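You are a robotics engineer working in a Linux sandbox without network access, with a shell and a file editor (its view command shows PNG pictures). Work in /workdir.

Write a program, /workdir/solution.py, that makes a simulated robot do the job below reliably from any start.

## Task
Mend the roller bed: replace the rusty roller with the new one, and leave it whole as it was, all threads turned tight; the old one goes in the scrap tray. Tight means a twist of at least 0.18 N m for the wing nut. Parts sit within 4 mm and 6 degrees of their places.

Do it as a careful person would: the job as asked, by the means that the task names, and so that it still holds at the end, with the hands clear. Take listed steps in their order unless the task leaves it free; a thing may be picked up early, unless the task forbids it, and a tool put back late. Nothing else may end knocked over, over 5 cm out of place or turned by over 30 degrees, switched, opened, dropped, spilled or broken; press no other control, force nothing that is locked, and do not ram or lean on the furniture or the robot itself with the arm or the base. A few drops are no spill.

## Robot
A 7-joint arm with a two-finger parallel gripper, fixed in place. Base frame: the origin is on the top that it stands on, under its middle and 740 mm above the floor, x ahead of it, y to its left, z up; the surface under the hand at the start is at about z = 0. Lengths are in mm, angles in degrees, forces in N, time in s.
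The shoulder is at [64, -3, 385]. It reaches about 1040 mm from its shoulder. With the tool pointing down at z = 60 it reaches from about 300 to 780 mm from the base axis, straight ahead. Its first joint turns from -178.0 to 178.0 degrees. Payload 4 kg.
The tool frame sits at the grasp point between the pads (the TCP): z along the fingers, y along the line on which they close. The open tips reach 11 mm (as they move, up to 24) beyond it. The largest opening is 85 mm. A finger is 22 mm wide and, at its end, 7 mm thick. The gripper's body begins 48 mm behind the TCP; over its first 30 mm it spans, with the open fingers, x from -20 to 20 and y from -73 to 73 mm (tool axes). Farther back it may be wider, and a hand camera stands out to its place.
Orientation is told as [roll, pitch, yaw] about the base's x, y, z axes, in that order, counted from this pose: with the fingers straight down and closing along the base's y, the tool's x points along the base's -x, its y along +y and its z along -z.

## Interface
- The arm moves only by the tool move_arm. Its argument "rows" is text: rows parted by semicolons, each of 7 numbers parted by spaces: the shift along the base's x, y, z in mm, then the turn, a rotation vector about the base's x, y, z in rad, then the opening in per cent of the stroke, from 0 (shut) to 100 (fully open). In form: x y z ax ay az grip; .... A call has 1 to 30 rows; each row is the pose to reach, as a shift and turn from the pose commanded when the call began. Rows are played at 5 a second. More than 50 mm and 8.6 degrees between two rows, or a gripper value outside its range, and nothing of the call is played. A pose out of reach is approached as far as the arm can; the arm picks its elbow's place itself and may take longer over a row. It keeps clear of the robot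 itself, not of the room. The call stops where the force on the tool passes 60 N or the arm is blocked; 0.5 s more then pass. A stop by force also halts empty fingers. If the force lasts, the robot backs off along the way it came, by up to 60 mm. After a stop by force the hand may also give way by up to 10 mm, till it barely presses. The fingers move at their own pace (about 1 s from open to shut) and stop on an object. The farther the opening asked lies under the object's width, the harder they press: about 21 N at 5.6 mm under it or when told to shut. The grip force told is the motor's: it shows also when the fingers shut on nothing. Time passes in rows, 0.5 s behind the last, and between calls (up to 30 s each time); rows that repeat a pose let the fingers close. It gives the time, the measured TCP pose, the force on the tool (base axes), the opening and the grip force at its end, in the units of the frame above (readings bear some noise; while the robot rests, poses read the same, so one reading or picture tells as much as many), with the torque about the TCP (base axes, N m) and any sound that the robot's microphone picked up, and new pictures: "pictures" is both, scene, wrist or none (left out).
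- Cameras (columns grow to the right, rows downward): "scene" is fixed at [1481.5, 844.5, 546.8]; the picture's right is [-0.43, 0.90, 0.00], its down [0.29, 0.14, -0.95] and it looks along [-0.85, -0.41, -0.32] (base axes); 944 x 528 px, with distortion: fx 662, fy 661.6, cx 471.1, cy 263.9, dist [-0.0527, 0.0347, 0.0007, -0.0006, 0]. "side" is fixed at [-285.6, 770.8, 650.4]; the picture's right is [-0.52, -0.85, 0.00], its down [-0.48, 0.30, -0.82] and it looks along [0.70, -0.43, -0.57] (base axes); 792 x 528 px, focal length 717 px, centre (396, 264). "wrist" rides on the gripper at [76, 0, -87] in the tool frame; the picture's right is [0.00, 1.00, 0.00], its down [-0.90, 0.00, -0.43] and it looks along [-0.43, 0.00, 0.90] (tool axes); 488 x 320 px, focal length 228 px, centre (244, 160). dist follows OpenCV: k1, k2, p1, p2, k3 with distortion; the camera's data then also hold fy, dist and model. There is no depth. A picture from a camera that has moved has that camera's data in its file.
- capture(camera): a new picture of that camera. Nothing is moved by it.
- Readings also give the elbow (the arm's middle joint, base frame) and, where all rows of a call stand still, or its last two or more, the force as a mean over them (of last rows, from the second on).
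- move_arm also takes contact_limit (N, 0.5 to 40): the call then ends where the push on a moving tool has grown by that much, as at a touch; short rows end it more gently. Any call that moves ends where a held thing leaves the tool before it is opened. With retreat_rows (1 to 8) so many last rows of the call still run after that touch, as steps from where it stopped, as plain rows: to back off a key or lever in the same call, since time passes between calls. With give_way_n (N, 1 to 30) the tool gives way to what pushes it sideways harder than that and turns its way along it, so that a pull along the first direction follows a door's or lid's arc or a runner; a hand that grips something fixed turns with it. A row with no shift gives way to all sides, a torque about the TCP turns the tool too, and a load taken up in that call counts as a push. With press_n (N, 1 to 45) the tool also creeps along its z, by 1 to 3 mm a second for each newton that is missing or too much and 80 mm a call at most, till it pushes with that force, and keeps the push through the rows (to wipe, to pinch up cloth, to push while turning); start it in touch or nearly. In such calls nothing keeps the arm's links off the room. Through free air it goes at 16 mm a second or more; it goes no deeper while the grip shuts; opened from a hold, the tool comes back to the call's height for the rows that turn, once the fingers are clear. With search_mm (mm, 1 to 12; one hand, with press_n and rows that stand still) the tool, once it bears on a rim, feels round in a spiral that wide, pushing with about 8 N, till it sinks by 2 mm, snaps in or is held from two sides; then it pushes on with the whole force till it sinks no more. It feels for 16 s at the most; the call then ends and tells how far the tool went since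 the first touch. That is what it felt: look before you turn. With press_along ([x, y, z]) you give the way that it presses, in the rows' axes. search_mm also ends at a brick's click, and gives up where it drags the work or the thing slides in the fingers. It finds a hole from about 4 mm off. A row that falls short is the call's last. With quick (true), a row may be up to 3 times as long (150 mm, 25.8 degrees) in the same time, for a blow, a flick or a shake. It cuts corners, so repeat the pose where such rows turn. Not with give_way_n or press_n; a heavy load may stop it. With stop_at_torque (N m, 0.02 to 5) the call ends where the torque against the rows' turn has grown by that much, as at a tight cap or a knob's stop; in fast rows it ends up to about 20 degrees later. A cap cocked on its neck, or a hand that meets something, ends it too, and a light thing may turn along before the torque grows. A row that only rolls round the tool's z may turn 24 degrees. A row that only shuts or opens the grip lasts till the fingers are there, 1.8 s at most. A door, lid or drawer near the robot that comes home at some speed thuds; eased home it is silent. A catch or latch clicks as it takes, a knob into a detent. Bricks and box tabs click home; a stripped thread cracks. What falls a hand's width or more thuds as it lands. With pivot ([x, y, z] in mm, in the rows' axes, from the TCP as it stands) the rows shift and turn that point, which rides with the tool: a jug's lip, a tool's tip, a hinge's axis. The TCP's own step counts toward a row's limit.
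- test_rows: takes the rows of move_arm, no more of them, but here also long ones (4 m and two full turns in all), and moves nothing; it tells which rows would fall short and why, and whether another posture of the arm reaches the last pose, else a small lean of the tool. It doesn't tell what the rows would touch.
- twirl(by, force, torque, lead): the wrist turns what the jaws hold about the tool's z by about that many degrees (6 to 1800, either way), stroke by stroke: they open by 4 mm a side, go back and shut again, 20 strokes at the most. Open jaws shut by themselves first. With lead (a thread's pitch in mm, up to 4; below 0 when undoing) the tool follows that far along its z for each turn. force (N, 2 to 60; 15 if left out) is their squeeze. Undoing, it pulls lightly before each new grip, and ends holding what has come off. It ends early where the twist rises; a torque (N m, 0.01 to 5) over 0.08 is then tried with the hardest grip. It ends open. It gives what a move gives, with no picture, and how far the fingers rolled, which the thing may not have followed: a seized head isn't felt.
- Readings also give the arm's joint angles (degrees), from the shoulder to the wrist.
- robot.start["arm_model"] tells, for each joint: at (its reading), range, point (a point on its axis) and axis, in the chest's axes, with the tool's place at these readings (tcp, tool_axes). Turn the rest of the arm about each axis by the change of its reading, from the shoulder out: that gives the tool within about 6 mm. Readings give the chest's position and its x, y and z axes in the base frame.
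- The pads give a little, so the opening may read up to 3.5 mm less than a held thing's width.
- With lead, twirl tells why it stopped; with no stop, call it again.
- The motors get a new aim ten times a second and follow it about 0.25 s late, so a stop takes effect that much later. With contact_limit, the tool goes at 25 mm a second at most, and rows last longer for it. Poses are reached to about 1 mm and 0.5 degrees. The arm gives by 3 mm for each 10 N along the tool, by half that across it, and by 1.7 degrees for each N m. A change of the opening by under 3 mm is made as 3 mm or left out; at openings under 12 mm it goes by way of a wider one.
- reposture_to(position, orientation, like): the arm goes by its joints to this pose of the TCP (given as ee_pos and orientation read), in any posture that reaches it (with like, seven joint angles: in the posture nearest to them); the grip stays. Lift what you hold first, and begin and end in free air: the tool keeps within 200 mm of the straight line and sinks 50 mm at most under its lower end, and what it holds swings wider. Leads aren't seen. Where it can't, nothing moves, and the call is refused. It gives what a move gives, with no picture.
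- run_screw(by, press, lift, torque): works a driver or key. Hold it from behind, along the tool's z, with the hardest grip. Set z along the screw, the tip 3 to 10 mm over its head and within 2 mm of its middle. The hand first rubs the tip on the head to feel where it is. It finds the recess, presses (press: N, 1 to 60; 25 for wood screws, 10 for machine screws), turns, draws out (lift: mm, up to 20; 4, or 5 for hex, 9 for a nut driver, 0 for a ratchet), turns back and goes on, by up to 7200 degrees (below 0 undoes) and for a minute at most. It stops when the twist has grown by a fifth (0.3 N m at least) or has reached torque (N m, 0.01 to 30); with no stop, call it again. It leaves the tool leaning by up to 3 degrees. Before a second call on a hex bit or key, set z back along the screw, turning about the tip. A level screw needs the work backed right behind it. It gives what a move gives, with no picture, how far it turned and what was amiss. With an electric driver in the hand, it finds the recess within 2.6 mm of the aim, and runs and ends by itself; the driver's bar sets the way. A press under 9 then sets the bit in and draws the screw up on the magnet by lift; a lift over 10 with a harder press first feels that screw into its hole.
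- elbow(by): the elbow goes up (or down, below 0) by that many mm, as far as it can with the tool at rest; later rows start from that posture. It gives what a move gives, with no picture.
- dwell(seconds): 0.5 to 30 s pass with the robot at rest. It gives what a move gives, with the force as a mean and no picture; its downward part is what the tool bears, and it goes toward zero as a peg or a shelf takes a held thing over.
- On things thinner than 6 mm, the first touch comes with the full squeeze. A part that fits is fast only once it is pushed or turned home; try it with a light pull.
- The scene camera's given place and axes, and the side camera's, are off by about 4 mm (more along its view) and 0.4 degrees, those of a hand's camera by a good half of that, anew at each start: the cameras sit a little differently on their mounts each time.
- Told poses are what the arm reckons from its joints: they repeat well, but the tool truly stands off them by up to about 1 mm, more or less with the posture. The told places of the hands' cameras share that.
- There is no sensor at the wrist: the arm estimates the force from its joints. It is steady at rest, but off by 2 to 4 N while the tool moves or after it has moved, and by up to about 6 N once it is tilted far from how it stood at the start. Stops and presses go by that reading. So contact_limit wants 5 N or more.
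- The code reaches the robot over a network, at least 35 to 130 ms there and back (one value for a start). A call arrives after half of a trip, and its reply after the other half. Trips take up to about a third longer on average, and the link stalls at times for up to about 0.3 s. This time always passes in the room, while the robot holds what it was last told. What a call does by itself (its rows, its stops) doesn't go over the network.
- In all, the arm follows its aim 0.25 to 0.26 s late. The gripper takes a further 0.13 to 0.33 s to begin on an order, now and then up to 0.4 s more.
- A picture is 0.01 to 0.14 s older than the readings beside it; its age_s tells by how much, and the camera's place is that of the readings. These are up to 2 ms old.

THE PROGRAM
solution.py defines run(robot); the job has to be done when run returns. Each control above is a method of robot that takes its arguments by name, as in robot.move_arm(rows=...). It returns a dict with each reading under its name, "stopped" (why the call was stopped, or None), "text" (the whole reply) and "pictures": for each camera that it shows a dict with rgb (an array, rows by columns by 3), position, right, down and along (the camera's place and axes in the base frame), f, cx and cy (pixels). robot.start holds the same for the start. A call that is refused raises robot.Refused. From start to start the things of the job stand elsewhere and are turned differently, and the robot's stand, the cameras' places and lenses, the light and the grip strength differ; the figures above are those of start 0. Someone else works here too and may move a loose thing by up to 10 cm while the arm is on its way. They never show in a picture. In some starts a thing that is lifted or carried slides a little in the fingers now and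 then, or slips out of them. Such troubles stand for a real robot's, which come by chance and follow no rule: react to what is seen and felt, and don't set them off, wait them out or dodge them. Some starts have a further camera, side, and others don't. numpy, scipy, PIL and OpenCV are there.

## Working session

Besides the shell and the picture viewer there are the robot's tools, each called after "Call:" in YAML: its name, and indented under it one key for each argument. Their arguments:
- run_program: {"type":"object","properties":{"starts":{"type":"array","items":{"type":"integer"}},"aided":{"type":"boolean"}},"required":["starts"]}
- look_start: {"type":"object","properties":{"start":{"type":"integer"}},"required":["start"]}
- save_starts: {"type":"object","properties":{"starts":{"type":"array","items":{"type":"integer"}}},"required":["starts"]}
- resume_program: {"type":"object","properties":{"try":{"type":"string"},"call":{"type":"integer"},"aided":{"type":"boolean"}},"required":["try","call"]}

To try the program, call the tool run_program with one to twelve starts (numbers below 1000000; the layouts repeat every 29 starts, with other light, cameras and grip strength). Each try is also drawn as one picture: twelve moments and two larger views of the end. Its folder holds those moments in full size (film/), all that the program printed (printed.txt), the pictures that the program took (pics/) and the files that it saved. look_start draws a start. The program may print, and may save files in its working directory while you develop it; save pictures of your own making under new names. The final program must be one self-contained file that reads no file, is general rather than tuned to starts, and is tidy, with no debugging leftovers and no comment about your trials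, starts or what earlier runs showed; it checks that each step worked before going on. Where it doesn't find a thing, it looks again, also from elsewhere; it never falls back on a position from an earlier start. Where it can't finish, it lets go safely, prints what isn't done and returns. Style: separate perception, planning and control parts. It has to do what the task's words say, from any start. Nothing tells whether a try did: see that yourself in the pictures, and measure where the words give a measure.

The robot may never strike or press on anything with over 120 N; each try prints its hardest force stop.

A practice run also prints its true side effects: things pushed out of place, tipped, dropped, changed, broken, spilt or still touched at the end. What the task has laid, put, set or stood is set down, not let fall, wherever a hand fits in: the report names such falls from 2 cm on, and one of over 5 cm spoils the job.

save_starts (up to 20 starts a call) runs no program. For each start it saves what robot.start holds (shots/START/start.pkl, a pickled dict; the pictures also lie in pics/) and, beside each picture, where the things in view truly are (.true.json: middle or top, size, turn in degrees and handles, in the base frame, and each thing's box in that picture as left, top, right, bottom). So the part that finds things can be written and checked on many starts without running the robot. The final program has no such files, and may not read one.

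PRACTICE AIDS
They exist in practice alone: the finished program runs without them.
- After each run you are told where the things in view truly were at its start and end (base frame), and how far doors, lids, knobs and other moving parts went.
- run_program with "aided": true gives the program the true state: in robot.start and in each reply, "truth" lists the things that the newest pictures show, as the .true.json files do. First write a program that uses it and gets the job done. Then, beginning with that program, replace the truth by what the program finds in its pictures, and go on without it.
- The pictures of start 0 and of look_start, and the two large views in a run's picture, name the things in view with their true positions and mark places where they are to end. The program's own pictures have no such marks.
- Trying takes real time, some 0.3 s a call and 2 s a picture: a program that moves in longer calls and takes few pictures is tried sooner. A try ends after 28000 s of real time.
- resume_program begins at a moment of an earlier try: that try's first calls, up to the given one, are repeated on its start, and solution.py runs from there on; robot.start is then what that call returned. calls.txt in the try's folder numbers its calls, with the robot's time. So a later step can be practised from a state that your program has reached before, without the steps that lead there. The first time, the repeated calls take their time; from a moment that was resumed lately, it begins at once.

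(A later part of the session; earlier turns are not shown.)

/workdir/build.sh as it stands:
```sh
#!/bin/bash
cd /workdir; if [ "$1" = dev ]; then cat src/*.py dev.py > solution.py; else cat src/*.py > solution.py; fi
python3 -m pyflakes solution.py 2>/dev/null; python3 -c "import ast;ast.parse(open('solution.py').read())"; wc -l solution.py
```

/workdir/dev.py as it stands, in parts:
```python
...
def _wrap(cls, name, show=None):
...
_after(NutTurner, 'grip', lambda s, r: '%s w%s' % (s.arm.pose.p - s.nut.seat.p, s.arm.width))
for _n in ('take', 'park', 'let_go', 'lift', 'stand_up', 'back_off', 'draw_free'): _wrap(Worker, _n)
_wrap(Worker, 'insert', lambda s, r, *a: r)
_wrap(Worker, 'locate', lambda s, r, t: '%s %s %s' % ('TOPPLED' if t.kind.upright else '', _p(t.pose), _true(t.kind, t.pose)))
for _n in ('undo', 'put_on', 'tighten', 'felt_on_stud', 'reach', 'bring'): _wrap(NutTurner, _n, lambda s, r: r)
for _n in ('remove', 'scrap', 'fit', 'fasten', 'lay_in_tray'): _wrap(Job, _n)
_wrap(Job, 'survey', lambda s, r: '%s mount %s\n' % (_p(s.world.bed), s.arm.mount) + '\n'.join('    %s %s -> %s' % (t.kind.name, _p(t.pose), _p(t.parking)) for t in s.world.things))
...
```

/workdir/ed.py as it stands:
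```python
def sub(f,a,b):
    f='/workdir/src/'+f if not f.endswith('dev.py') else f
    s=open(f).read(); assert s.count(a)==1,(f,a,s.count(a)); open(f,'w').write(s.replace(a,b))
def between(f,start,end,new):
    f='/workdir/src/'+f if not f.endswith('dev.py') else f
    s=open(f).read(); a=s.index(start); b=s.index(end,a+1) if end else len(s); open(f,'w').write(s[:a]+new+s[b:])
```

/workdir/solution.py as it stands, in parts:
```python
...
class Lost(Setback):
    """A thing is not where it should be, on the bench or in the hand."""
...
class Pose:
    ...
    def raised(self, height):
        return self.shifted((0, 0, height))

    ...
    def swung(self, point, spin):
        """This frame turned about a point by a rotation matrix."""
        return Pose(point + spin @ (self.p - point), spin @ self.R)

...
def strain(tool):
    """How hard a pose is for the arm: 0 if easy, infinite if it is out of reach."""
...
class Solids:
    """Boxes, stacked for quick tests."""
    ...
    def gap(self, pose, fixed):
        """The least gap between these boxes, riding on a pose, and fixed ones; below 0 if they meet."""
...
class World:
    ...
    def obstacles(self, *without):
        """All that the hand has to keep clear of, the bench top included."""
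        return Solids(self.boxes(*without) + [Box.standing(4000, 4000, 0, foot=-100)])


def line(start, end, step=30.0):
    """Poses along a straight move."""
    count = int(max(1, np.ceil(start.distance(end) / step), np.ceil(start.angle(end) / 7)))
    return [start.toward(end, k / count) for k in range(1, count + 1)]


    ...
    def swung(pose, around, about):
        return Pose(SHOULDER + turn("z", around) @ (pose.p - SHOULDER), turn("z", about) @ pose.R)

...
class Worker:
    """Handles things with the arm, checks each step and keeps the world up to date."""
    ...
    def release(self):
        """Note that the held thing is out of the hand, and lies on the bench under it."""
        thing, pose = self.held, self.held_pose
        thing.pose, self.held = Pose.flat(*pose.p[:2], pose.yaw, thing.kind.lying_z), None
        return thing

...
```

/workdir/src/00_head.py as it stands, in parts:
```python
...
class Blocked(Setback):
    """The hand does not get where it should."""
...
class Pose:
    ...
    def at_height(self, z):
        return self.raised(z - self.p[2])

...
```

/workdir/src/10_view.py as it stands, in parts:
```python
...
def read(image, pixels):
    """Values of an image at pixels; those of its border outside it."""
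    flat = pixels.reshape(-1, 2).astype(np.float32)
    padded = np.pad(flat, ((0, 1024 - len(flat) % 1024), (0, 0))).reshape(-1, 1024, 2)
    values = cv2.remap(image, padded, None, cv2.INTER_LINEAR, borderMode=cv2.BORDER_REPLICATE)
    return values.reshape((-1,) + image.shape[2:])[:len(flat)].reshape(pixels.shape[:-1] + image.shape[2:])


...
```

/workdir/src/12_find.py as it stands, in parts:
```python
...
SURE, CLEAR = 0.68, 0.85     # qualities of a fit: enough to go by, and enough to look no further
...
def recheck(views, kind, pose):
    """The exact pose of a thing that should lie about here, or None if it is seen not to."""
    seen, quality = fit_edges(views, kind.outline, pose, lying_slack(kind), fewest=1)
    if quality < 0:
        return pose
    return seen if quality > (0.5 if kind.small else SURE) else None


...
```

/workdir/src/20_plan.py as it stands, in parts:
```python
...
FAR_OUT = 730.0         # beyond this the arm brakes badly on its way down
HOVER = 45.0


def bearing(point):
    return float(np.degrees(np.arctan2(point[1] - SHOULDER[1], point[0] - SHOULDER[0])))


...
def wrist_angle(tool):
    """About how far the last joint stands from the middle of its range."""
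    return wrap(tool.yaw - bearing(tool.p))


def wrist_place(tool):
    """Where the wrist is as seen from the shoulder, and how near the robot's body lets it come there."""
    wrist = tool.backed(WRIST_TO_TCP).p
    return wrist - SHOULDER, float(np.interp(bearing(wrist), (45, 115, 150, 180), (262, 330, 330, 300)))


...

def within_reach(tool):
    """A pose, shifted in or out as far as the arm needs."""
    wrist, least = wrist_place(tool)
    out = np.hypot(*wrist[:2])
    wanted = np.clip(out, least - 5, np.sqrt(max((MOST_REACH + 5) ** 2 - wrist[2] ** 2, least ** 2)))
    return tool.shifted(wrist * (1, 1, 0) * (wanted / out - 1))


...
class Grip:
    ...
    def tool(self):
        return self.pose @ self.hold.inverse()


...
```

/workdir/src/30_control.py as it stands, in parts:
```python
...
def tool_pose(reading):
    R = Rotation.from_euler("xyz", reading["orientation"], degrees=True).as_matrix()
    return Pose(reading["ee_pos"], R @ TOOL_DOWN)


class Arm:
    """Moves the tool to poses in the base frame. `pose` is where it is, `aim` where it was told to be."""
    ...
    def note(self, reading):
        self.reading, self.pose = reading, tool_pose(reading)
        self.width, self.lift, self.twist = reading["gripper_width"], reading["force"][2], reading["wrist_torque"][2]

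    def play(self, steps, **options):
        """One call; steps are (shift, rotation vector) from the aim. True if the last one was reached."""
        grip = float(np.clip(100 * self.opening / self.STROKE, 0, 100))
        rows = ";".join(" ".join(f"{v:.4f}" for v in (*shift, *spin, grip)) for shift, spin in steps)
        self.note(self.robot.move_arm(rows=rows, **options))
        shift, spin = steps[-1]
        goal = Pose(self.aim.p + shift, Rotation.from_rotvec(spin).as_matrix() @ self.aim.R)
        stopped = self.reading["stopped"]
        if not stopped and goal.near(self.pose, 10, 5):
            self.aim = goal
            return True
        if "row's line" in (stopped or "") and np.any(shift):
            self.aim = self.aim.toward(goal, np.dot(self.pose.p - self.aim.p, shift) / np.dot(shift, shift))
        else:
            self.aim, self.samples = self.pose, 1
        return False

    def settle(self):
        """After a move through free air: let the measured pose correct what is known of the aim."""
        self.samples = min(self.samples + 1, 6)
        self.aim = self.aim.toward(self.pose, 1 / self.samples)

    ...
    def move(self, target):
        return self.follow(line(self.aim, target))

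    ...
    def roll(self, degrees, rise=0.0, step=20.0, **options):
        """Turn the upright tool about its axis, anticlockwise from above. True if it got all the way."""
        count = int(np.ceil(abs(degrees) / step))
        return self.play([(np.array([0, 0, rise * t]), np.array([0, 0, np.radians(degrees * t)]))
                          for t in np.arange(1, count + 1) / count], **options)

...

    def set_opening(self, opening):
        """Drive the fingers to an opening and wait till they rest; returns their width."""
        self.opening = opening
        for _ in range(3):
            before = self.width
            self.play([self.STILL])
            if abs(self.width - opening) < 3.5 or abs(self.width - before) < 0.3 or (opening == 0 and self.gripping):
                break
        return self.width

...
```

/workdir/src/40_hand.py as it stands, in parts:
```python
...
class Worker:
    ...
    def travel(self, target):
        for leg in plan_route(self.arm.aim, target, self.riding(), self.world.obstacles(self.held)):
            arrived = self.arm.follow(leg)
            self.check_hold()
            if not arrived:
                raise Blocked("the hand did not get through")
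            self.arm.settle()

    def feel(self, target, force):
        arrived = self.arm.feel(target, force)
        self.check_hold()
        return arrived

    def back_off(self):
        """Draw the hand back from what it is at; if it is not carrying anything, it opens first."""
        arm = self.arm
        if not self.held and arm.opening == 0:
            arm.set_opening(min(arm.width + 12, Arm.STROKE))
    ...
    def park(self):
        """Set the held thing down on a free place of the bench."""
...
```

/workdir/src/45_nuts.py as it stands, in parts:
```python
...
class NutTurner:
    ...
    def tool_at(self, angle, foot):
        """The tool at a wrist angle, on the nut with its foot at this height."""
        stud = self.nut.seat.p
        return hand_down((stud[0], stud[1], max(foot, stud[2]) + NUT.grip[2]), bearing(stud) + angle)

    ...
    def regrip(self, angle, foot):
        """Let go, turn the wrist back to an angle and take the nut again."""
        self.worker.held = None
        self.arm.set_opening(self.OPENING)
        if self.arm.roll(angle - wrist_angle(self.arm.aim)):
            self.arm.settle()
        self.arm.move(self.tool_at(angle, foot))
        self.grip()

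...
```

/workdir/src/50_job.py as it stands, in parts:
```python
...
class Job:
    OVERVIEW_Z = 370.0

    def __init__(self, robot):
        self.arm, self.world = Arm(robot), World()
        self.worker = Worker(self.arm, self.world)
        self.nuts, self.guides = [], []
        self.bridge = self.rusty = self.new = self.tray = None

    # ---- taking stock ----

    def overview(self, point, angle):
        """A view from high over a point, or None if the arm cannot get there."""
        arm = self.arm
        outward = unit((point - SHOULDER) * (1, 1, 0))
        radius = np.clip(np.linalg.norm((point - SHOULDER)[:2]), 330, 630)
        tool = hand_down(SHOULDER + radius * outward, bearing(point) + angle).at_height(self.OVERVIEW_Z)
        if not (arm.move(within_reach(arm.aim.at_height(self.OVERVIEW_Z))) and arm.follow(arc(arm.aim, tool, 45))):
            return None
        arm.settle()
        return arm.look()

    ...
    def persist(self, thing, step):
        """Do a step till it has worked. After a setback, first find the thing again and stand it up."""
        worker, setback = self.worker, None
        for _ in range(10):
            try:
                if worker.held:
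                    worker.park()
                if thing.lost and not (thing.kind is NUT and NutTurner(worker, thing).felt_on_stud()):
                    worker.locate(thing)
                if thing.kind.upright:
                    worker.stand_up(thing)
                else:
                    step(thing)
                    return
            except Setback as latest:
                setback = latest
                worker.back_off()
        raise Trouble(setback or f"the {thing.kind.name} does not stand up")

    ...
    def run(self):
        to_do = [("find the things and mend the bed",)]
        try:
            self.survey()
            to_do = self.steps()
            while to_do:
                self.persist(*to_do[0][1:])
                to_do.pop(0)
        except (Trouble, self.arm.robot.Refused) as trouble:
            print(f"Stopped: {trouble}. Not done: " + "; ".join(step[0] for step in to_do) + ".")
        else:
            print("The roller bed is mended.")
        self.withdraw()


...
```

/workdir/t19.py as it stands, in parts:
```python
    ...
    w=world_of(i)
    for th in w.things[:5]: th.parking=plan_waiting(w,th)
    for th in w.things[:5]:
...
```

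View /workdir/v/a.png

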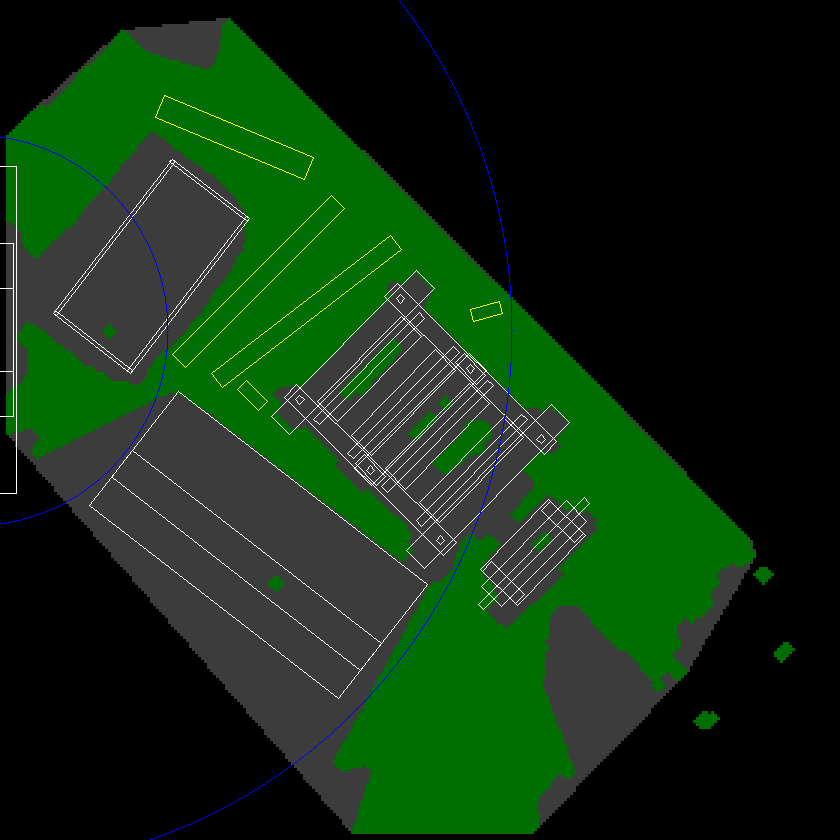

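```bash
cd /workdir && sed -i 's/for th in w.things\[:5\]: th.parking=plan_waiting(w,th)/plan_waiting(w,w.things[:3],w.things[3:5])/' t18.py t19.py && python3 - <<'E'
from ed import *
sub('30_control.py','''        self.reading, self.pose = reading, tool_pose(reading)
''','''        self.reading, self.pose, self.joints = reading, tool_pose(reading), reading["joint angles"]
''')
sub('30_control.py','''        self.note(self.robot.move_arm(rows=rows, **options))
''','''        self.call(self.robot.move_arm, rows=rows, **options)
''')
sub('30_control.py','''    def play(self, steps, **options):''','''    def call(self, control, **arguments):
        try:
            self.note(control(**arguments))
        except self.robot.Refused as refusal:
            raise Blocked(f"the robot refused a move ({refusal})") from refusal

    def play(self, steps, **options):''')
sub('30_control.py','''    def set_opening(self, opening):''','''    def raise_elbow(self):
        """Bring the elbow into the upright plane through the shoulder and the wrist."""
        for _ in range(4):
            if abs(self.joints[2]) > 12:
                self.call(self.robot.elbow, by=100)

    @property
    def wrist_flipped(self):
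        return self.joints[5] < 0

    def unflip_wrist(self):
        """Take the usual posture for the pose that the tool is in. The hand swings out on the way."""
        like = [bearing(self.pose.p), 20, 0, 100, 0, 60, wrist_angle(self.pose)]
        self.call(self.robot.reposture_to, position=self.reading["ee_pos"], orientation=self.reading["orientation"], like=like)
        self.aim, self.samples = self.pose, 1

    def set_opening(self, opening):''')
sub('40_hand.py','''                raise Blocked("the hand did not get through")
            self.arm.settle()
''','''                raise Blocked("the hand did not get through")
            self.arm.settle()
            if may_flip_wrist(self.arm.aim) and may_flip_wrist(target):
                self.arm.raise_elbow()

    def mend_posture(self):
        """Undo a flip of the wrist, high over all things."""
        if self.arm.wrist_flipped:
            self.travel(within_reach(self.arm.aim.at_height(HIGH_UP)))
        if self.arm.wrist_flipped:
            self.arm.unflip_wrist()
''')
sub('20_plan.py','HOVER = 45.0\n','HOVER, HIGH_UP = 45.0, 370.0\n')
sub('20_plan.py','''def within_reach(tool):''','''def may_flip_wrist(tool):
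    """Low near the base the wrist passes through its straight position; with the elbow aside it comes out flipped."""
    return np.hypot(*wrist_place(tool)[0][:2]) < 440 and tool.p[2] < 200


def within_reach(tool):''')
sub('50_job.py','''    OVERVIEW_Z = 370.0

''','''    """Takes stock and does the steps in their order."""

''')
s=open('src/50_job.py').read().replace('self.OVERVIEW_Z','HIGH_UP'); open('src/50_job.py','w').write(s)
sub('50_job.py','''                    worker.park()
                if thing.lost''','''                    worker.park()
                worker.mend_posture()
                if thing.lost''')
sub('50_job.py','except (Trouble, self.arm.robot.Refused) as trouble','except Trouble as trouble')
sub('45_nuts.py','''        self.arm.set_opening(self.OPENING)
        if self.arm.roll(''','''        self.arm.set_opening(self.OPENING)
        if self.arm.aim.tilt < 179:
            self.arm.move(self.tool_at(wrist_angle(self.arm.aim), foot))
        if self.arm.roll(''')
sub('/workdir/dev.py',"'back_off', 'draw_free'): _wrap(Worker, _n)","'back_off', 'draw_free'): _wrap(Worker, _n)\n_unflip = Arm.unflip_wrist\ndef _unflip2(self):\n    _S['ev'].append('UNFLIP #%d' % (_S['n'] - 1)); _unflip(self)\nArm.unflip_wrist = _unflip2")
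E
./build.sh dev
```

```text
2116 solution.py
```

Call:
run_program:
  starts: [7,8,10,11,12,13,14,15]
  aided: true

```text
start 7: the program ran to its end; ended at 915 s after 536 calls; force stops 0; side effects: none; picture: runs/028_start7/film.png
truly, at the start (base frame, mm): roller middle [655.0, -117.0, 47.0], turned 135.0 degrees; roller middle [610.0, -72.0, 47.0], turned 135.0 degrees; new roller middle [737.0, -228.0, 27.0], turned 135.0 degrees; roller middle [519.0, 19.0, 47.0], turned 135.0 degrees; side guide middle [654.0, 18.0, 68.0], turned 135.0 degrees; side guide middle [520.0, -116.0, 68.0], turned 135.0 degrees; gauge bridge middle [587.0, -49.0, 97.0], turned 135.0 degrees; wing nut middle [654.0, 18.0, 123.0], turned 135.0 degrees; wing nut middle [520.0, -116.0, 123.0], turned 135.0 degrees; rusty roller middle [564.0, -27.0, 47.0], turned 135.0 degrees; bed scrap top [317.0, 143.0, 4.0], turned 144.0 degrees; scrap tray middle [317.0, 143.0, 20.0], turned 144.0 degrees
truly, at the end (base frame, mm): roller middle [655.0, -117.0, 47.0], turned 135.0 degrees; roller middle [610.0, -72.0, 47.0], turned 135.0 degrees; new roller middle [565.0, -25.0, 47.0], turned 135.0 degrees; roller middle [519.0, 19.0, 47.0], turned 135.0 degrees; side guide middle [655.0, 18.0, 68.0], turned 135.0 degrees; side guide middle [520.0, -116.0, 68.0], turned 135.0 degrees; gauge bridge middle [586.0, -49.0, 97.0], turned 135.0 degrees; wing nut middle [654.0, 18.0, 123.0], turned -152.0 degrees; wing nut middle [520.0, -116.0, 123.0], turned 29.0 degrees; rusty roller middle [315.0, 145.0, 23.0], turned 144.0 degrees; bed scrap top [317.0, 143.0, 4.0], turned 144.0 degrees; leaflet middle [293.0, -245.0, 133.0], turned 138.0 degrees; scrap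 tray middle [317.0, 143.0, 20.0], turned 144.0 degrees
The roller bed is mended.
back #534 calls 537 t 915.4

start 8: the program ran to its end; ended at 970 s after 584 calls; force stops 0; side effects: none; picture: runs/028_start8/film.png
truly, at the start (base frame, mm): roller middle [165.0, 264.0, 47.0], turned 45.0 degrees; roller middle [211.0, 310.0, 47.0], turned 45.0 degrees; new roller middle [75.0, 460.0, 19.0], turned -48.0 degrees; roller middle [301.0, 400.0, 47.0], turned 45.0 degrees; side guide middle [300.0, 265.0, 68.0], turned 45.0 degrees; side guide middle [166.0, 400.0, 68.0], turned 45.0 degrees; gauge bridge middle [233.0, 332.0, 97.0], turned 45.0 degrees; wing nut middle [300.0, 265.0, 123.0], turned 45.0 degrees; wing nut middle [166.0, 400.0, 123.0], turned 45.0 degrees; rusty roller middle [256.0, 355.0, 47.0], turned 45.0 degrees; bed scrap top [399.0, 701.0, 4.0], turned 11.0 degrees; leaflet middle [-12.0, 605.0, 133.0], turned 41.0 degrees
truly, at the end (base frame, mm): roller middle [165.0, 264.0, 47.0], turned 45.0 degrees; roller middle [211.0, 310.0, 47.0], turned 45.0 degrees; new roller middle [255.0, 355.0, 47.0], turned 45.0 degrees; roller middle [301.0, 400.0, 47.0], turned 45.0 degrees; side guide middle [300.0, 266.0, 68.0], turned 45.0 degrees; side guide middle [167.0, 400.0, 68.0], turned 45.0 degrees; gauge bridge middle [234.0, 333.0, 97.0], turned 45.0 degrees; wing nut middle [300.0, 265.0, 123.0], turned -81.0 degrees; wing nut middle [166.0, 400.0, 123.0], turned 121.0 degrees; rusty roller middle [389.0, 700.0, 23.0], turned 11.0 degrees; bed scrap top [399.0, 701.0, 4.0], turned 11.0 degrees; leaflet middle [-12.0, 605.0, 133.0], turned 41.0 degrees
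The roller bed is mended.
DROP bridge is no #365 z66; back #365; locate bridge #367; back #582 calls 585 t 969.5

start 10: the program ran to its end; ended at 947 s after 525 calls; force stops 0; side effects: none; picture: runs/028_start10/film.png
truly, at the start (base frame, mm): roller middle [726.0, -188.0, 47.0], turned 135.0 degrees; roller middle [680.0, -143.0, 47.0], turned 135.0 degrees; new roller middle [808.0, -298.0, 27.0], turned 135.0 degrees; roller middle [590.0, -52.0, 47.0], turned 135.0 degrees; side guide middle [725.0, -53.0, 68.0], turned 135.0 degrees; side guide middle [591.0, -187.0, 68.0], turned 135.0 degrees; gauge bridge middle [658.0, -120.0, 97.0], turned 135.0 degrees; wing nut middle [725.0, -53.0, 123.0], turned 135.0 degrees; wing nut middle [591.0, -187.0, 123.0], turned 135.0 degrees; rusty roller middle [635.0, -97.0, 47.0], turned 135.0 degrees; bed scrap top [299.0, 85.0, 4.0], turned 143.0 degrees; scrap tray middle [299.0, 85.0, 20.0], turned 143.0 degrees
truly, at the end (base frame, mm): roller middle [726.0, -188.0, 47.0], turned 135.0 degrees; roller middle [680.0, -143.0, 47.0], turned 135.0 degrees; new roller middle [635.0, -96.0, 47.0], turned -45.0 degrees; roller middle [590.0, -52.0, 47.0], turned 135.0 degrees; side guide middle [726.0, -53.0, 68.0], turned 135.0 degrees; side guide middle [591.0, -187.0, 68.0], turned 135.0 degrees; gauge bridge middle [658.0, -119.0, 97.0], turned 135.0 degrees; wing nut middle [725.0, -53.0, 123.0], turned -133.0 degrees; wing nut middle [591.0, -187.0, 123.0], turned -141.0 degrees; rusty roller middle [299.0, 86.0, 23.0], turned 142.0 degrees; bed scrap top [299.0, 85.0, 4.0], turned 143.0 degrees; leaflet middle [442.0, -287.0, 133.0], turned 142.0 degrees
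The roller bed is mended.
back #523 calls 526 t 947.2

start 11: the program ran to its end; ended at 938 s after 536 calls; force stops 0; side effects: none; picture: runs/028_start11/film.png
truly, at the start (base frame, mm): roller middle [307.0, 335.0, 47.0], turned 45.0 degrees; roller middle [352.0, 380.0, 47.0], turned 45.0 degrees; new roller middle [196.0, 253.0, 27.0], turned 45.0 degrees; roller middle [443.0, 471.0, 47.0], turned 45.0 degrees; side guide middle [442.0, 336.0, 68.0], turned 45.0 degrees; side guide middle [308.0, 470.0, 68.0], turned 45.0 degrees; gauge bridge middle [375.0, 403.0, 97.0], turned 45.0 degrees; wing nut middle [442.0, 336.0, 123.0], turned 45.0 degrees; wing nut middle [307.0, 470.0, 123.0], turned 45.0 degrees; rusty roller middle [397.0, 426.0, 47.0], turned 45.0 degrees; bed scrap top [590.0, 699.0, 4.0], turned 26.0 degrees; leaflet middle [57.0, 528.0, 133.0], turned 50.0 degrees
truly, at the end (base frame, mm): roller middle [307.0, 335.0, 47.0], turned 45.0 degrees; roller middle [352.0, 380.0, 47.0], turned 45.0 degrees; new roller middle [398.0, 426.0, 47.0], turned 45.0 degrees; roller middle [443.0, 471.0, 47.0], turned 45.0 degrees; side guide middle [442.0, 337.0, 68.0], turned 45.0 degrees; side guide middle [308.0, 471.0, 68.0], turned 45.0 degrees; gauge bridge middle [375.0, 404.0, 97.0], turned 45.0 degrees; wing nut middle [442.0, 336.0, 123.0], turned -90.0 degrees; wing nut middle [308.0, 470.0, 123.0], turned 114.0 degrees; rusty roller middle [608.0, 706.0, 23.0], turned 25.0 degrees; bed scrap top [590.0, 699.0, 4.0], turned 26.0 degrees; leaflet middle [57.0, 528.0, 133.0], turned 50.0 degrees; scrap tray middle [590.0, 699.0, 20.0], turned 26.0 degrees
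The roller bed is mended.
back #309; locate side guide #310; back #534 calls 537 t 937.7

start 12: the program ran to its end; ended at 891 s after 527 calls; force stops 0; side effects: none; picture: runs/028_start12/film.png
truly, at the start (base frame, mm): roller middle [454.0, 70.0, 47.0], turned 0.0 degrees; roller middle [518.0, 70.0, 47.0], turned 0.0 degrees; new roller middle [374.0, 157.0, 19.0], turned 15.0 degrees; roller middle [646.0, 70.0, 47.0], turned 0.0 degrees; side guide middle [550.0, -25.0, 68.0], turned 0.0 degrees; side guide middle [550.0, 165.0, 68.0], turned 0.0 degrees; gauge bridge middle [550.0, 70.0, 97.0], turned 0.0 degrees; wing nut middle [550.0, -25.0, 123.0], turned 0.0 degrees; wing nut middle [550.0, 165.0, 123.0], turned 0.0 degrees; rusty roller middle [582.0, 70.0, 47.0], turned 0.0 degrees; bed scrap top [796.0, 95.0, 4.0], turned -1.0 degrees
truly, at the end (base frame, mm): roller middle [454.0, 70.0, 47.0], turned 0.0 degrees; roller middle [518.0, 70.0, 47.0], turned 0.0 degrees; new roller middle [582.0, 69.0, 47.0], turned 0.0 degrees; roller middle [646.0, 70.0, 47.0], turned 0.0 degrees; side guide middle [551.0, -25.0, 68.0], turned 0.0 degrees; side guide middle [551.0, 165.0, 68.0], turned 0.0 degrees; gauge bridge middle [550.0, 71.0, 97.0], turned 0.0 degrees; wing nut middle [550.0, -25.0, 123.0], turned -165.0 degrees; wing nut middle [550.0, 165.0, 123.0], turned 66.0 degrees; rusty roller middle [787.0, 96.0, 23.0], turned -1.0 degrees; bed scrap top [796.0, 95.0, 4.0], turned -1.0 degrees; leaflet middle [635.0, 392.0, 133.0], turned 7.0 degrees; scrap tray middle [796.0, 95.0, 20.0], turned -1.0 degrees
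The roller bed is mended.
back #525 calls 528 t 891.3

start 13: the program ran to its end; ended at 961 s after 547 calls; force stops 0; side effects: none; picture: runs/028_start13/film.png
truly, at the start (base frame, mm): roller middle [229.0, -342.0, 47.0], turned -45.0 degrees; roller middle [274.0, -387.0, 47.0], turned -45.0 degrees; new roller middle [147.0, -232.0, 27.0], turned -45.0 degrees; roller middle [365.0, -478.0, 47.0], turned -45.0 degrees; side guide middle [230.0, -477.0, 68.0], turned -45.0 degrees; side guide middle [364.0, -343.0, 68.0], turned -45.0 degrees; gauge bridge middle [297.0, -410.0, 97.0], turned -45.0 degrees; wing nut middle [230.0, -477.0, 123.0], turned -45.0 degrees; wing nut middle [364.0, -343.0, 123.0], turned -45.0 degrees; rusty roller middle [320.0, -433.0, 47.0], turned -45.0 degrees; bed scrap top [565.0, -712.0, 4.0], turned -13.0 degrees
truly, at the end (base frame, mm): roller middle [229.0, -342.0, 47.0], turned -45.0 degrees; roller middle [274.0, -387.0, 47.0], turned -45.0 degrees; new roller middle [321.0, -432.0, 47.0], turned 135.0 degrees; roller middle [365.0, -478.0, 47.0], turned -45.0 degrees; side guide middle [230.0, -478.0, 68.0], turned -45.0 degrees; side guide middle [364.0, -343.0, 68.0], turned -45.0 degrees; gauge bridge middle [297.0, -411.0, 97.0], turned -45.0 degrees; wing nut middle [230.0, -477.0, 123.0], turned -25.0 degrees; wing nut middle [364.0, -343.0, 123.0], turned 9.0 degrees; rusty roller middle [572.0, -705.0, 23.0], turned 166.0 degrees; bed scrap top [565.0, -712.0, 4.0], turned -13.0 degrees
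The roller bed is mended.
back #274; locate new roller #275; back #545 calls 548 t 961.4

start 14: the program ran to its end; ended at 947 s after 547 calls; force stops 0; side effects: none; picture: runs/028_start14/film.png
truly, at the start (base frame, mm): roller middle [236.0, 335.0, 47.0], turned 45.0 degrees; roller middle [281.0, 380.0, 47.0], turned 45.0 degrees; new roller middle [125.0, 253.0, 27.0], turned 45.0 degrees; roller middle [372.0, 471.0, 47.0], turned 45.0 degrees; side guide middle [371.0, 336.0, 68.0], turned 45.0 degrees; side guide middle [237.0, 470.0, 68.0], turned 45.0 degrees; gauge bridge middle [304.0, 403.0, 97.0], turned 45.0 degrees; wing nut middle [371.0, 336.0, 123.0], turned 45.0 degrees; wing nut middle [237.0, 470.0, 123.0], turned 45.0 degrees; rusty roller middle [327.0, 426.0, 47.0], turned 45.0 degrees; bed scrap top [496.0, 731.0, 4.0], turned 72.0 degrees; leaflet middle [-3.0, 588.0, 133.0], turned 47.0 degrees
truly, at the end (base frame, mm): roller middle [236.0, 335.0, 47.0], turned 45.0 degrees; roller middle [281.0, 380.0, 47.0], turned 45.0 degrees; new roller middle [325.0, 427.0, 47.0], turned 45.0 degrees; roller middle [372.0, 471.0, 47.0], turned 45.0 degrees; side guide middle [372.0, 336.0, 68.0], turned 45.0 degrees; side guide middle [237.0, 471.0, 68.0], turned 45.0 degrees; gauge bridge middle [305.0, 403.0, 97.0], turned 45.0 degrees; wing nut middle [371.0, 336.0, 123.0], turned -61.0 degrees; wing nut middle [237.0, 470.0, 123.0], turned 96.0 degrees; rusty roller middle [497.0, 737.0, 23.0], turned 72.0 degrees; bed scrap top [496.0, 731.0, 4.0], turned 72.0 degrees; leaflet middle [-3.0, 588.0, 133.0], turned 47.0 degrees; scrap tray middle [496.0, 731.0, 20.0], turned 72.0 degrees
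The roller bed is mended.
back #267; locate rusty roller #268; back #545 calls 548 t 947.4

start 15: the program ran to its end; ended at 969 s after 552 calls; force stops 0; side effects: none; picture: runs/028_start15/film.png
truly, at the start (base frame, mm): roller middle [201.0, 300.0, 47.0], turned 45.0 degrees; roller middle [246.0, 345.0, 47.0], turned 45.0 degrees; new roller middle [66.0, 435.0, 19.0], turned -23.0 degrees; roller middle [336.0, 436.0, 47.0], turned 45.0 degrees; side guide middle [336.0, 301.0, 68.0], turned 45.0 degrees; side guide middle [201.0, 435.0, 68.0], turned 45.0 degrees; gauge bridge middle [269.0, 368.0, 97.0], turned 45.0 degrees; wing nut middle [336.0, 301.0, 123.0], turned 45.0 degrees; wing nut middle [201.0, 435.0, 123.0], turned 45.0 degrees; rusty roller middle [291.0, 390.0, 47.0], turned 45.0 degrees; bed scrap top [414.0, 637.0, 4.0], turned 28.0 degrees; leaflet middle [35.0, 671.0, 133.0], turned 45.0 degrees
truly, at the end (base frame, mm): roller middle [201.0, 300.0, 47.0], turned 45.0 degrees; roller middle [246.0, 345.0, 47.0], turned 45.0 degrees; new roller middle [290.0, 391.0, 47.0], turned 45.0 degrees; roller middle [336.0, 436.0, 47.0], turned 45.0 degrees; side guide middle [336.0, 301.0, 68.0], turned 45.0 degrees; side guide middle [201.0, 435.0, 68.0], turned 45.0 degrees; gauge bridge middle [269.0, 368.0, 97.0], turned 45.0 degrees; wing nut middle [336.0, 301.0, 123.0], turned 84.0 degrees; wing nut middle [201.0, 435.0, 123.0], turned 123.0 degrees; rusty roller middle [413.0, 636.0, 23.0], turned 28.0 degrees; bed scrap top [414.0, 637.0, 4.0], turned 28.0 degrees; leaflet middle [35.0, 671.0, 133.0], turned 45.0 degrees; scrap tray middle [414.0, 637.0, 20.0], turned 28.0 degrees
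The roller bed is mended.
back #550 calls 553 t 968.8
```

```bash
cd /workdir; for s in 11 13 14; do echo == $s; grep -n -B7 -A3 "> locate" runs/028_start$s/log.txt | cut -c1-190; done
```

```text
== 11
141-    = q0.92 [ 1.   0.1 -0.1][-0.1 -0.  -0.1] ERR [ 0.7  0.5 -0.2] yaw -0.1 tilt 0
142-> fit side guide #304
143-  > take side guide #304
144-    still_there #309 False q0.03 [247.  532.2   0. ][ 0.   0.  45.1] ERR [-62.  -21.8   0. ] yaw 0.1 tilt 0
145-    ! Lost('the side guide is not where it should be')
146-  ! Lost('the side guide is not where it should be')
147-> back_off  #309
148:> locate side guide #310
149-  =  [308.7 554.9  -0.2][ 0.  0. 45.] ERR [-0.3  0.9 -0.2] yaw 0.0 tilt 0
150-> fit side guide #319
151-  > take side guide #319
== 13
117-> fit new roller #264
118-  > take new roller #264
119-    still_there #271 True q0.79 [ 147.9 -231.    27.8][18.  -0.4 44.6] ERR [0.9 1.  0.8] yaw -0.4 tilt 8
120-    still_there #274 False q0.64 [ 147.9 -231.    27.8][18.  -0.4 44.6] ERR [0.9 1.  0.8] yaw -0.4 tilt 8
121-    ! Lost('the new roller is not where it should be')
122-  ! Lost('the new roller is not where it should be')
123-> back_off  #274
124:> locate new roller #275
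125-  =  [ 147.  -231.3   25.9][ 0.   0.4 45. ] ERR [ 0.   0.7 -1.1] yaw -0.0 tilt 8
126-> fit new roller #284
127-  > take new roller #284
== 14
110-    inspect #262 True q0.90 [-4.2 -0.4 14.7][ 0.1  0.1 -0.1] ERR [ 0.5 -0.7  0.2] yaw -0.1 tilt 32
111-    inspect #264 True q0.93 [-4.3 -0.4 14. ][ 0.1 -0.3  0.1] ERR [ 0.4 -0.6  0.4] yaw 0.3 tilt 33
112-    > let_go  #264
113-  > see_again rusty roller #266
114-    ! Lost('the rusty roller is not where it should be')
115-  ! Lost('the rusty roller is not where it should be')
116-> back_off  #267
117:> locate rusty roller #268
118-  =  [497.4 735.8  22.7][  0.    0.3 162. ] ERR [ 0.4 -1.2 -0.3] yaw -0.0 tilt 51
119-> scrap rusty roller #277
120-> fit new roller #277
```

```bash
cd /workdir && python3 - <<'E'
from ed import *
sub('12_find.py','(0.5 if kind.small else SURE)','(0.5 if kind.small else 0.58)')
E
cat > dev_topple.py <<'E'

# ---- induced topples (development) ----
_R = np.random.default_rng(); _T = dict(count={})
_let = Worker.let_go
def _let2(self, spare=10.0):
    th, arm = self.held, self.arm
    pose = self.held_pose
    if th.kind.name in WHICH and not th.kind.upright and pose.p[2] < 15 and _T['count'].get(th, 0) < MOST and _R.random() < CHANCE:
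        riding, obs = Solids(self.riding()), self.world.obstacles(th)
        opts = []
        for h in (40, 55, 70):
            up = arm.aim.raised(h)
            for a in _R.permutation([-62, 62]):
                t = up.swung(pose.p + (0, 0, h + 12), Rotation.from_rotvec(np.radians(a) * pose.R[:, 0]).as_matrix())
                if strain(t) < np.inf and strain(t.raised(60)) < np.inf and all(riding.gap(q, obs) > 8 for q in line(up, t) + [t.raised(60)]): opts.append((up, t))
        if opts:
            _T['count'][th] = _T['count'].get(th, 0) + 1
            up, t = opts[0]
            arm.move(up); arm.move(t); arm.set_opening(70); arm.move(t.raised(60)); arm.move(within_reach(up.raised(60)))
            self.release(); th.pose = pose; _S['ev'].append('TOPPLE')
            raise Lost(th)
    return _let(self, spare)
Worker.let_go = _let2
E
cat > topple.sh <<'E'
#!/bin/bash
./build.sh dev >/dev/null; echo "CHANCE, MOST, WHICH = $1, $2, '$3'" >> solution.py; cat dev_topple.py >> solution.py
E
chmod +x topple.sh; ./topple.sh 1 1 "side guide bridge"
```

```text
(no output)
```

Call:
run_program:
  starts: [16,17,18]
  aided: true

```text
start 16: the program ran to its end; ended at 963 s after 494 calls; force stops 0; side effects: bed guide1 on the floor; picture: runs/029_start16/film.png
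truly, at the start (base frame, mm): roller middle [655.0, -117.0, 47.0], turned 135.0 degrees; roller middle [610.0, -72.0, 47.0], turned 135.0 degrees; new roller middle [737.0, -228.0, 27.0], turned 135.0 degrees; roller middle [519.0, 18.0, 47.0], turned 135.0 degrees; side guide middle [654.0, 18.0, 68.0], turned 135.0 degrees; side guide middle [520.0, -117.0, 68.0], turned 135.0 degrees; gauge bridge middle [587.0, -49.0, 97.0], turned 135.0 degrees; wing nut middle [654.0, 18.0, 123.0], turned 135.0 degrees; wing nut middle [520.0, -117.0, 123.0], turned 135.0 degrees; rusty roller middle [564.0, -27.0, 47.0], turned 135.0 degrees; bed scrap top [340.0, 127.0, 4.0], turned 124.0 degrees; scrap tray middle [340.0, 127.0, 20.0], turned 124.0 degrees
truly, at the end (base frame, mm): roller middle [655.0, -117.0, 47.0], turned 135.0 degrees; roller middle [610.0, -72.0, 47.0], turned 135.0 degrees; new roller middle [737.0, -228.0, 27.0], turned 135.0 degrees; roller middle [519.0, 18.0, 47.0], turned 135.0 degrees; side guide middle [903.0, 326.0, -728.0], turned 179.0 degrees; side guide middle [520.0, -117.0, 68.0], turned 135.0 degrees; gauge bridge middle [258.0, 248.0, 15.0], turned 135.0 degrees; wing nut middle [730.0, 39.0, 11.0], turned -104.0 degrees; wing nut middle [361.0, -2.0, 11.0], turned 112.0 degrees; rusty roller middle [564.0, -27.0, 47.0], turned 135.0 degrees; bed scrap top [340.0, 127.0, 4.0], turned 124.0 degrees; leaflet middle [433.0, -288.0, 133.0], turned 145.0 degrees; scrap tray middle [340.0, 127.0, 20.0], turned 124.0 degrees
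Stopped: the hand cannot get at the side guide. Not done: take off a side guide; take off a side guide; lay the rusty roller in the scrap tray; fit the new roller; put back a side guide; put back a side guide; put back the bridge; turn a wing nut on and tight; turn a wing nut on and tight.
TOPPLE; back #211; locate bridge #212; stand_up bridge #221; locate bridge #243; back #262; locate bridge #263; back #276; locate bridge #277; TOPPLE; back #333; locate side guide #334; stand_up side guide #351; back #355; locate side guide #356; stand_up side guide #373; back #377; locate side guide #378; stand_up side guide #395; back #399; locate side guide #400; stand_up side guide #409; back #413; locate side guide #414; stand_up side guide #431; back #439; locate side guide #440; stand_up side guide #465; back #473; locate side guide #475; draw_free side guide #492; back #492 calls 495 t 962.8

start 17: the program ran to its end; ended at 449 s after 246 calls; force stops 0; side effects: bed guide1 on the floor; picture: runs/029_start17/film.png
truly, at the start (base frame, mm): roller middle [330.0, 404.0, 47.0], turned 90.0 degrees; roller middle [330.0, 468.0, 47.0], turned 90.0 degrees; new roller middle [310.0, 267.0, 27.0], turned 90.0 degrees; roller middle [330.0, 596.0, 47.0], turned 90.0 degrees; side guide middle [425.0, 500.0, 68.0], turned 90.0 degrees; side guide middle [235.0, 500.0, 68.0], turned 90.0 degrees; gauge bridge middle [330.0, 500.0, 97.0], turned 90.0 degrees; wing nut middle [425.0, 500.0, 123.0], turned 90.0 degrees; wing nut middle [235.0, 500.0, 123.0], turned 90.0 degrees; rusty roller middle [330.0, 532.0, 47.0], turned 90.0 degrees; bed scrap top [174.0, 823.0, 4.0], turned 86.0 degrees; leaflet middle [-2.0, 454.0, 133.0], turned 93.0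 degrees
truly, at the end (base frame, mm): roller middle [330.0, 404.0, 47.0], turned 90.0 degrees; roller middle [330.0, 468.0, 47.0], turned 90.0 degrees; new roller middle [310.0, 267.0, 27.0], turned 90.0 degrees; roller middle [330.0, 596.0, 47.0], turned 90.0 degrees; side guide middle [380.0, 309.0, -726.0], turned 89.0 degrees; side guide middle [235.0, 500.0, 68.0], turned 90.0 degrees; gauge bridge middle [291.0, 684.0, 15.0], turned 90.0 degrees; wing nut middle [493.0, 548.0, 11.0], turned -175.0 degrees; wing nut middle [99.0, 708.0, 11.0], turned 91.0 degrees; rusty roller middle [330.0, 532.0, 47.0], turned 90.0 degrees; bed scrap top [174.0, 823.0, 4.0], turned 86.0 degrees; leaflet middle [-2.0, 454.0, 133.0], turned 93.0 degrees
Stopped: the hand cannot get at the side guide. Not done: take off a side guide; take off a side guide; lay the rusty roller in the scrap tray; fit the new roller; put back a side guide; put back a side guide; put back the bridge; turn a wing nut on and tight; turn a wing nut on and tight.
TOPPLE; back #226; locate side guide #227; draw_free side guide #244; back #244 calls 247 t 449.2

start 18: the program ran to its end; ended at 1012 s after 582 calls; force stops 0; side effects: none; picture: runs/029_start18/film.png
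truly, at the start (base frame, mm): roller middle [655.0, -188.0, 47.0], turned 135.0 degrees; roller middle [610.0, -143.0, 47.0], turned 135.0 degrees; new roller middle [737.0, -298.0, 27.0], turned 135.0 degrees; roller middle [519.0, -52.0, 47.0], turned 135.0 degrees; side guide middle [654.0, -53.0, 68.0], turned 135.0 degrees; side guide middle [520.0, -187.0, 68.0], turned 135.0 degrees; gauge bridge middle [587.0, -120.0, 97.0], turned 135.0 degrees; wing nut middle [654.0, -53.0, 123.0], turned 135.0 degrees; wing nut middle [520.0, -187.0, 123.0], turned 135.0 degrees; rusty roller middle [564.0, -97.0, 47.0], turned 135.0 degrees; bed scrap top [345.0, 140.0, 4.0], turned 117.0 degrees; leaflet middle [357.0, -326.0, 133.0], turned 128.0 degrees
truly, at the end (base frame, mm): roller middle [655.0, -188.0, 47.0], turned 135.0 degrees; roller middle [610.0, -143.0, 47.0], turned 135.0 degrees; new roller middle [565.0, -97.0, 47.0], turned 135.0 degrees; roller middle [520.0, -53.0, 47.0], turned 135.0 degrees; side guide middle [655.0, -53.0, 68.0], turned 135.0 degrees; side guide middle [520.0, -187.0, 68.0], turned 135.0 degrees; gauge bridge middle [587.0, -120.0, 97.0], turned 135.0 degrees; wing nut middle [654.0, -53.0, 123.0], turned -143.0 degrees; wing nut middle [520.0, -187.0, 123.0], turned -152.0 degrees; rusty roller middle [347.0, 138.0, 23.0], turned 117.0 degrees; bed scrap top [345.0, 140.0, 4.0], turned 117.0 degrees; leaflet middle [357.0, -326.0, 133.0], turned 128.0 degrees; scrap tray middle [345.0, 140.0, 20.0], turned 117.0 degrees
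The roller bed is mended.
TOPPLE; back #228; locate side guide #229; stand_up side guide #246; locate side guide #264; back #580 calls 583 t 1012.0
```

```bash
cd /workdir && awk '/> locate bridge/{c++} c>=1' runs/029_start16/log.txt | grep -v "^ *! \|back_off" | cut -c1-170 | head -120
```

```text
> locate bridge #212
  = TOPPLED [276.2 229.4  -0.1][ 0.   0.  44.6] ERR [ 0.2 -1.6 -0.1] yaw 0.6 tilt 90
> stand_up bridge #221
  > take bridge #221
    still_there #229 True q0.88 [276.  230.7  -0.1][ 0.   0.  44.2] ERR [-0.  -0.3 -0.1] yaw 0.2 tilt 90
    still_there #232 True q0.90 [276.3 230.3  -0. ][ 0.   0.  44.2] ERR [ 0.3 -0.7 -0. ] yaw 0.2 tilt 90
    inspect #234 False q0.00 [-0.1 -8.2 43.7][0.  0.  0.1] ERR [ 0.3 -0.7  0.1] yaw -4.8 tilt 90
    > lift  #234
      inspect #236 False q0.00 [-0.1 -8.2 43.7][0.  0.  0.1] ERR [ 0.5 -0.7 -0. ] yaw 71.2 tilt 90
  #240 t424 [263.6 253.2  42.6] F [0.4, -0.9, -7.5] Tz 0.17 w 12.0 stopped in row 2: the force on the tool changed by as much as was asked; the commanded pose now lies on
  > locate bridge #243
    =  [269.6 247.3  -0.7][ 3.6  1.1 44.8] ERR [ 0.5 -1.1 -0.7] yaw -0.2 tilt 0
> remove bridge #254
  > take bridge #254
    still_there #262 False q0.00 [269.6 247.3  -0.7][ 3.6  1.1 44.8] ERR [-59.5 -72.1  -0.7] yaw -0.2 tilt 0
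> locate bridge #263
  =  [328.3 320.3   1.1][ 5.9  0.8 45.1] ERR [-0.5  0.3  1. ] yaw 0.1 tilt 0
> remove bridge #272
  > take bridge #272
    still_there #276 False q0.56 [328.3 320.3   1.1][ 5.9  0.8 45.1] ERR [-0.5  0.3  1. ] yaw 0.1 tilt 0
> locate bridge #277
  =  [328.7 318.6  -0.2][ 3.3 -0.1 45.2] ERR [-0.7 -1.  -0.2] yaw 0.2 tilt 0
> remove bridge #290
  > take bridge #290
    still_there #298 True q0.69 [328.6 319.4   0.1][ 3.3 -0.  44.9] ERR [-0.8 -0.3  0. ] yaw -0.1 tilt 0
    still_there #301 True q0.80 [328.7 319.2  -0.1][ 3.3 -0.  45. ] ERR [-0.7 -0.5 -0.2] yaw -0.0 tilt 0
    inspect #303 True q0.94 [-16.1   0.8  31.2][ 0.1  0.8 -0.1] ERR [-0.5 -1.2 -0.3] yaw -0.1 tilt 3
    > lift  #303
      inspect #305 True q1.00 [-16.3   0.8  31.5][ 0.1  0.9 -0.1] ERR [-0.3 -1.5 -0.7] yaw -0.1 tilt 3
  > park  #305
    inspect #308 True q0.90 [-16.3   0.9  31.6][ 0.1  0.8 -0.1] ERR [-0.5 -1.8 -0.6] yaw -0.2 tilt 1
    #310 t534 [268.3 258.   31.6] F [0.1, 1.2, -4.4] Tz -0.01 w 31.6 stopped in row 2: the force on the tool changed by as much as was asked; the commanded pose now lies 
    inspect #311 True q0.85 [-17.1   1.2  27.8][0.2 3.2 0.2] ERR [-0.8 -2.1  3.7] yaw 0.1 tilt 0
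    > let_go  #311
> remove side guide #313
  > take side guide #313
    still_there #316 True q0.00 [653.5  17.2  53.6][  0.    0.  134.9] ERR [-0.5 -0.8 -0.4] yaw -0.1 tilt 0
    still_there #318 True q0.00 [653.5  17.2  53.6][  0.    0.  134.9] ERR [-0.5 -0.8 -0.4] yaw -0.1 tilt 0
    inspect #320 True q0.86 [ 0.6  1.3 29.4][  0.4  -0.  180. ] ERR [-0.3 -1.9  0.1] yaw -0.1 tilt 0
    > lift  #320
      inspect #322 True q0.97 [ 0.   1.6 30. ][  0.2   0.  179.9] ERR [-0.5 -1.9 -0.6] yaw -0.2 tilt 0
  > park  #322
    inspect #325 True q1.00 [ 0.   1.4 30. ][ -0.1   0.  179.9] ERR [-0.8 -1.5 -0.1] yaw -0.2 tilt 0
    #327 t561 [571.4 199.7  29.6] F [0.6, -0.4, -3.3] Tz 0.05 w 24.1 stopped in row 2: the force on the tool changed by as much as was asked; the commanded pose now lies 
    inspect #328 True q1.00 [ 0.6  1.5 29.5][  0.2   0.  180. ] ERR [-0.5 -1.4 -0. ] yaw -0.1 tilt 0
    #330 t566 [566.  183.   99.5] F [1.4, 1.8, -2.8] Tz 0.17 w 24.1 stopped in row 9: the arm was blocked (upper arm on something outside); the commanded pose is now the 
> locate side guide #334
  = TOPPLED [226.2 218.   12.2][ 9.1  0.1 44.9] ERR [-292.5  333.6  -44. ] yaw 89.9 tilt 0
> stand_up side guide #351
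  > take side guide #351
    still_there #355 False q0.27 [226.2 218.   12.2][ 9.1  0.1 44.9] ERR [-292.5  333.6  -44. ] yaw 89.9 tilt 0
> locate side guide #356
  = TOPPLED [225.9 214.4  11. ][ 1.6 -2.2 45.7] ERR [-294.2  330.9  -45. ] yaw -89.3 tilt 0
> stand_up side guide #373
  > take side guide #373
    still_there #377 False q0.24 [225.9 214.4  11. ][ 1.6 -2.2 45.7] ERR [-294.2  330.9  -45. ] yaw -89.3 tilt 0
> locate side guide #378
  = TOPPLED [227.8 215.9   9. ][ 3.1  1.1 44.6] ERR [-291.6  332.6  -47.1] yaw 89.6 tilt 0
> stand_up side guide #395
  > take side guide #395
    still_there #399 False q0.32 [227.8 215.9   9. ][ 3.1  1.1 44.6] ERR [-291.6  332.6  -47.1] yaw 89.6 tilt 0
> locate side guide #400
  = TOPPLED [226.9 215.2   9.3][ 2.5 -0.6 45.2] ERR [-292.8  331.7  -46.7] yaw -89.8 tilt 0
> stand_up side guide #409
  > take side guide #409
    still_there #413 False q0.26 [226.9 215.2   9.3][ 2.5 -0.6 45.2] ERR [-292.8  331.7  -46.7] yaw -89.8 tilt 0
> locate side guide #414
  = TOPPLED [226.2 214.3  11.2][ 2.  -1.5 45.3] ERR [-293.7  330.8  -44.8] yaw -89.7 tilt 0
> stand_up side guide #431
  > take side guide #431
    still_there #439 False q0.35 [226.2 214.3  11.2][ 2.  -1.5 45.3] ERR [-293.7  330.8  -44.8] yaw -89.7 tilt 0
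> locate side guide #440
  = TOPPLED [ 553.4 -129.    52.7][-0.4 -0.2 44.9] ERR [ 33.3 -11.9  -3.3] yaw 89.9 tilt 0
> stand_up side guide #465
  > take side guide #465
    still_there #469 True q0.70 [ 551.  -126.2   52.6][-0.4 -0.2 41.3] ERR [30.9 -9.2 -3.4] yaw 86.3 tilt 0
    still_there #472 True q0.70 [ 550.7 -125.8   52.6][-0.4 -0.2 41.5] ERR [30.6 -8.8 -3.4] yaw 86.5 tilt 0
> locate side guide #475
  =  [654.   15.4  25.6][  0.4   1.9 -45.6] ERR [134.2 132.  -28.4] yaw -0.6 tilt 0
> remove side guide #492
  > take side guide #492
    > draw_free side guide #492
```

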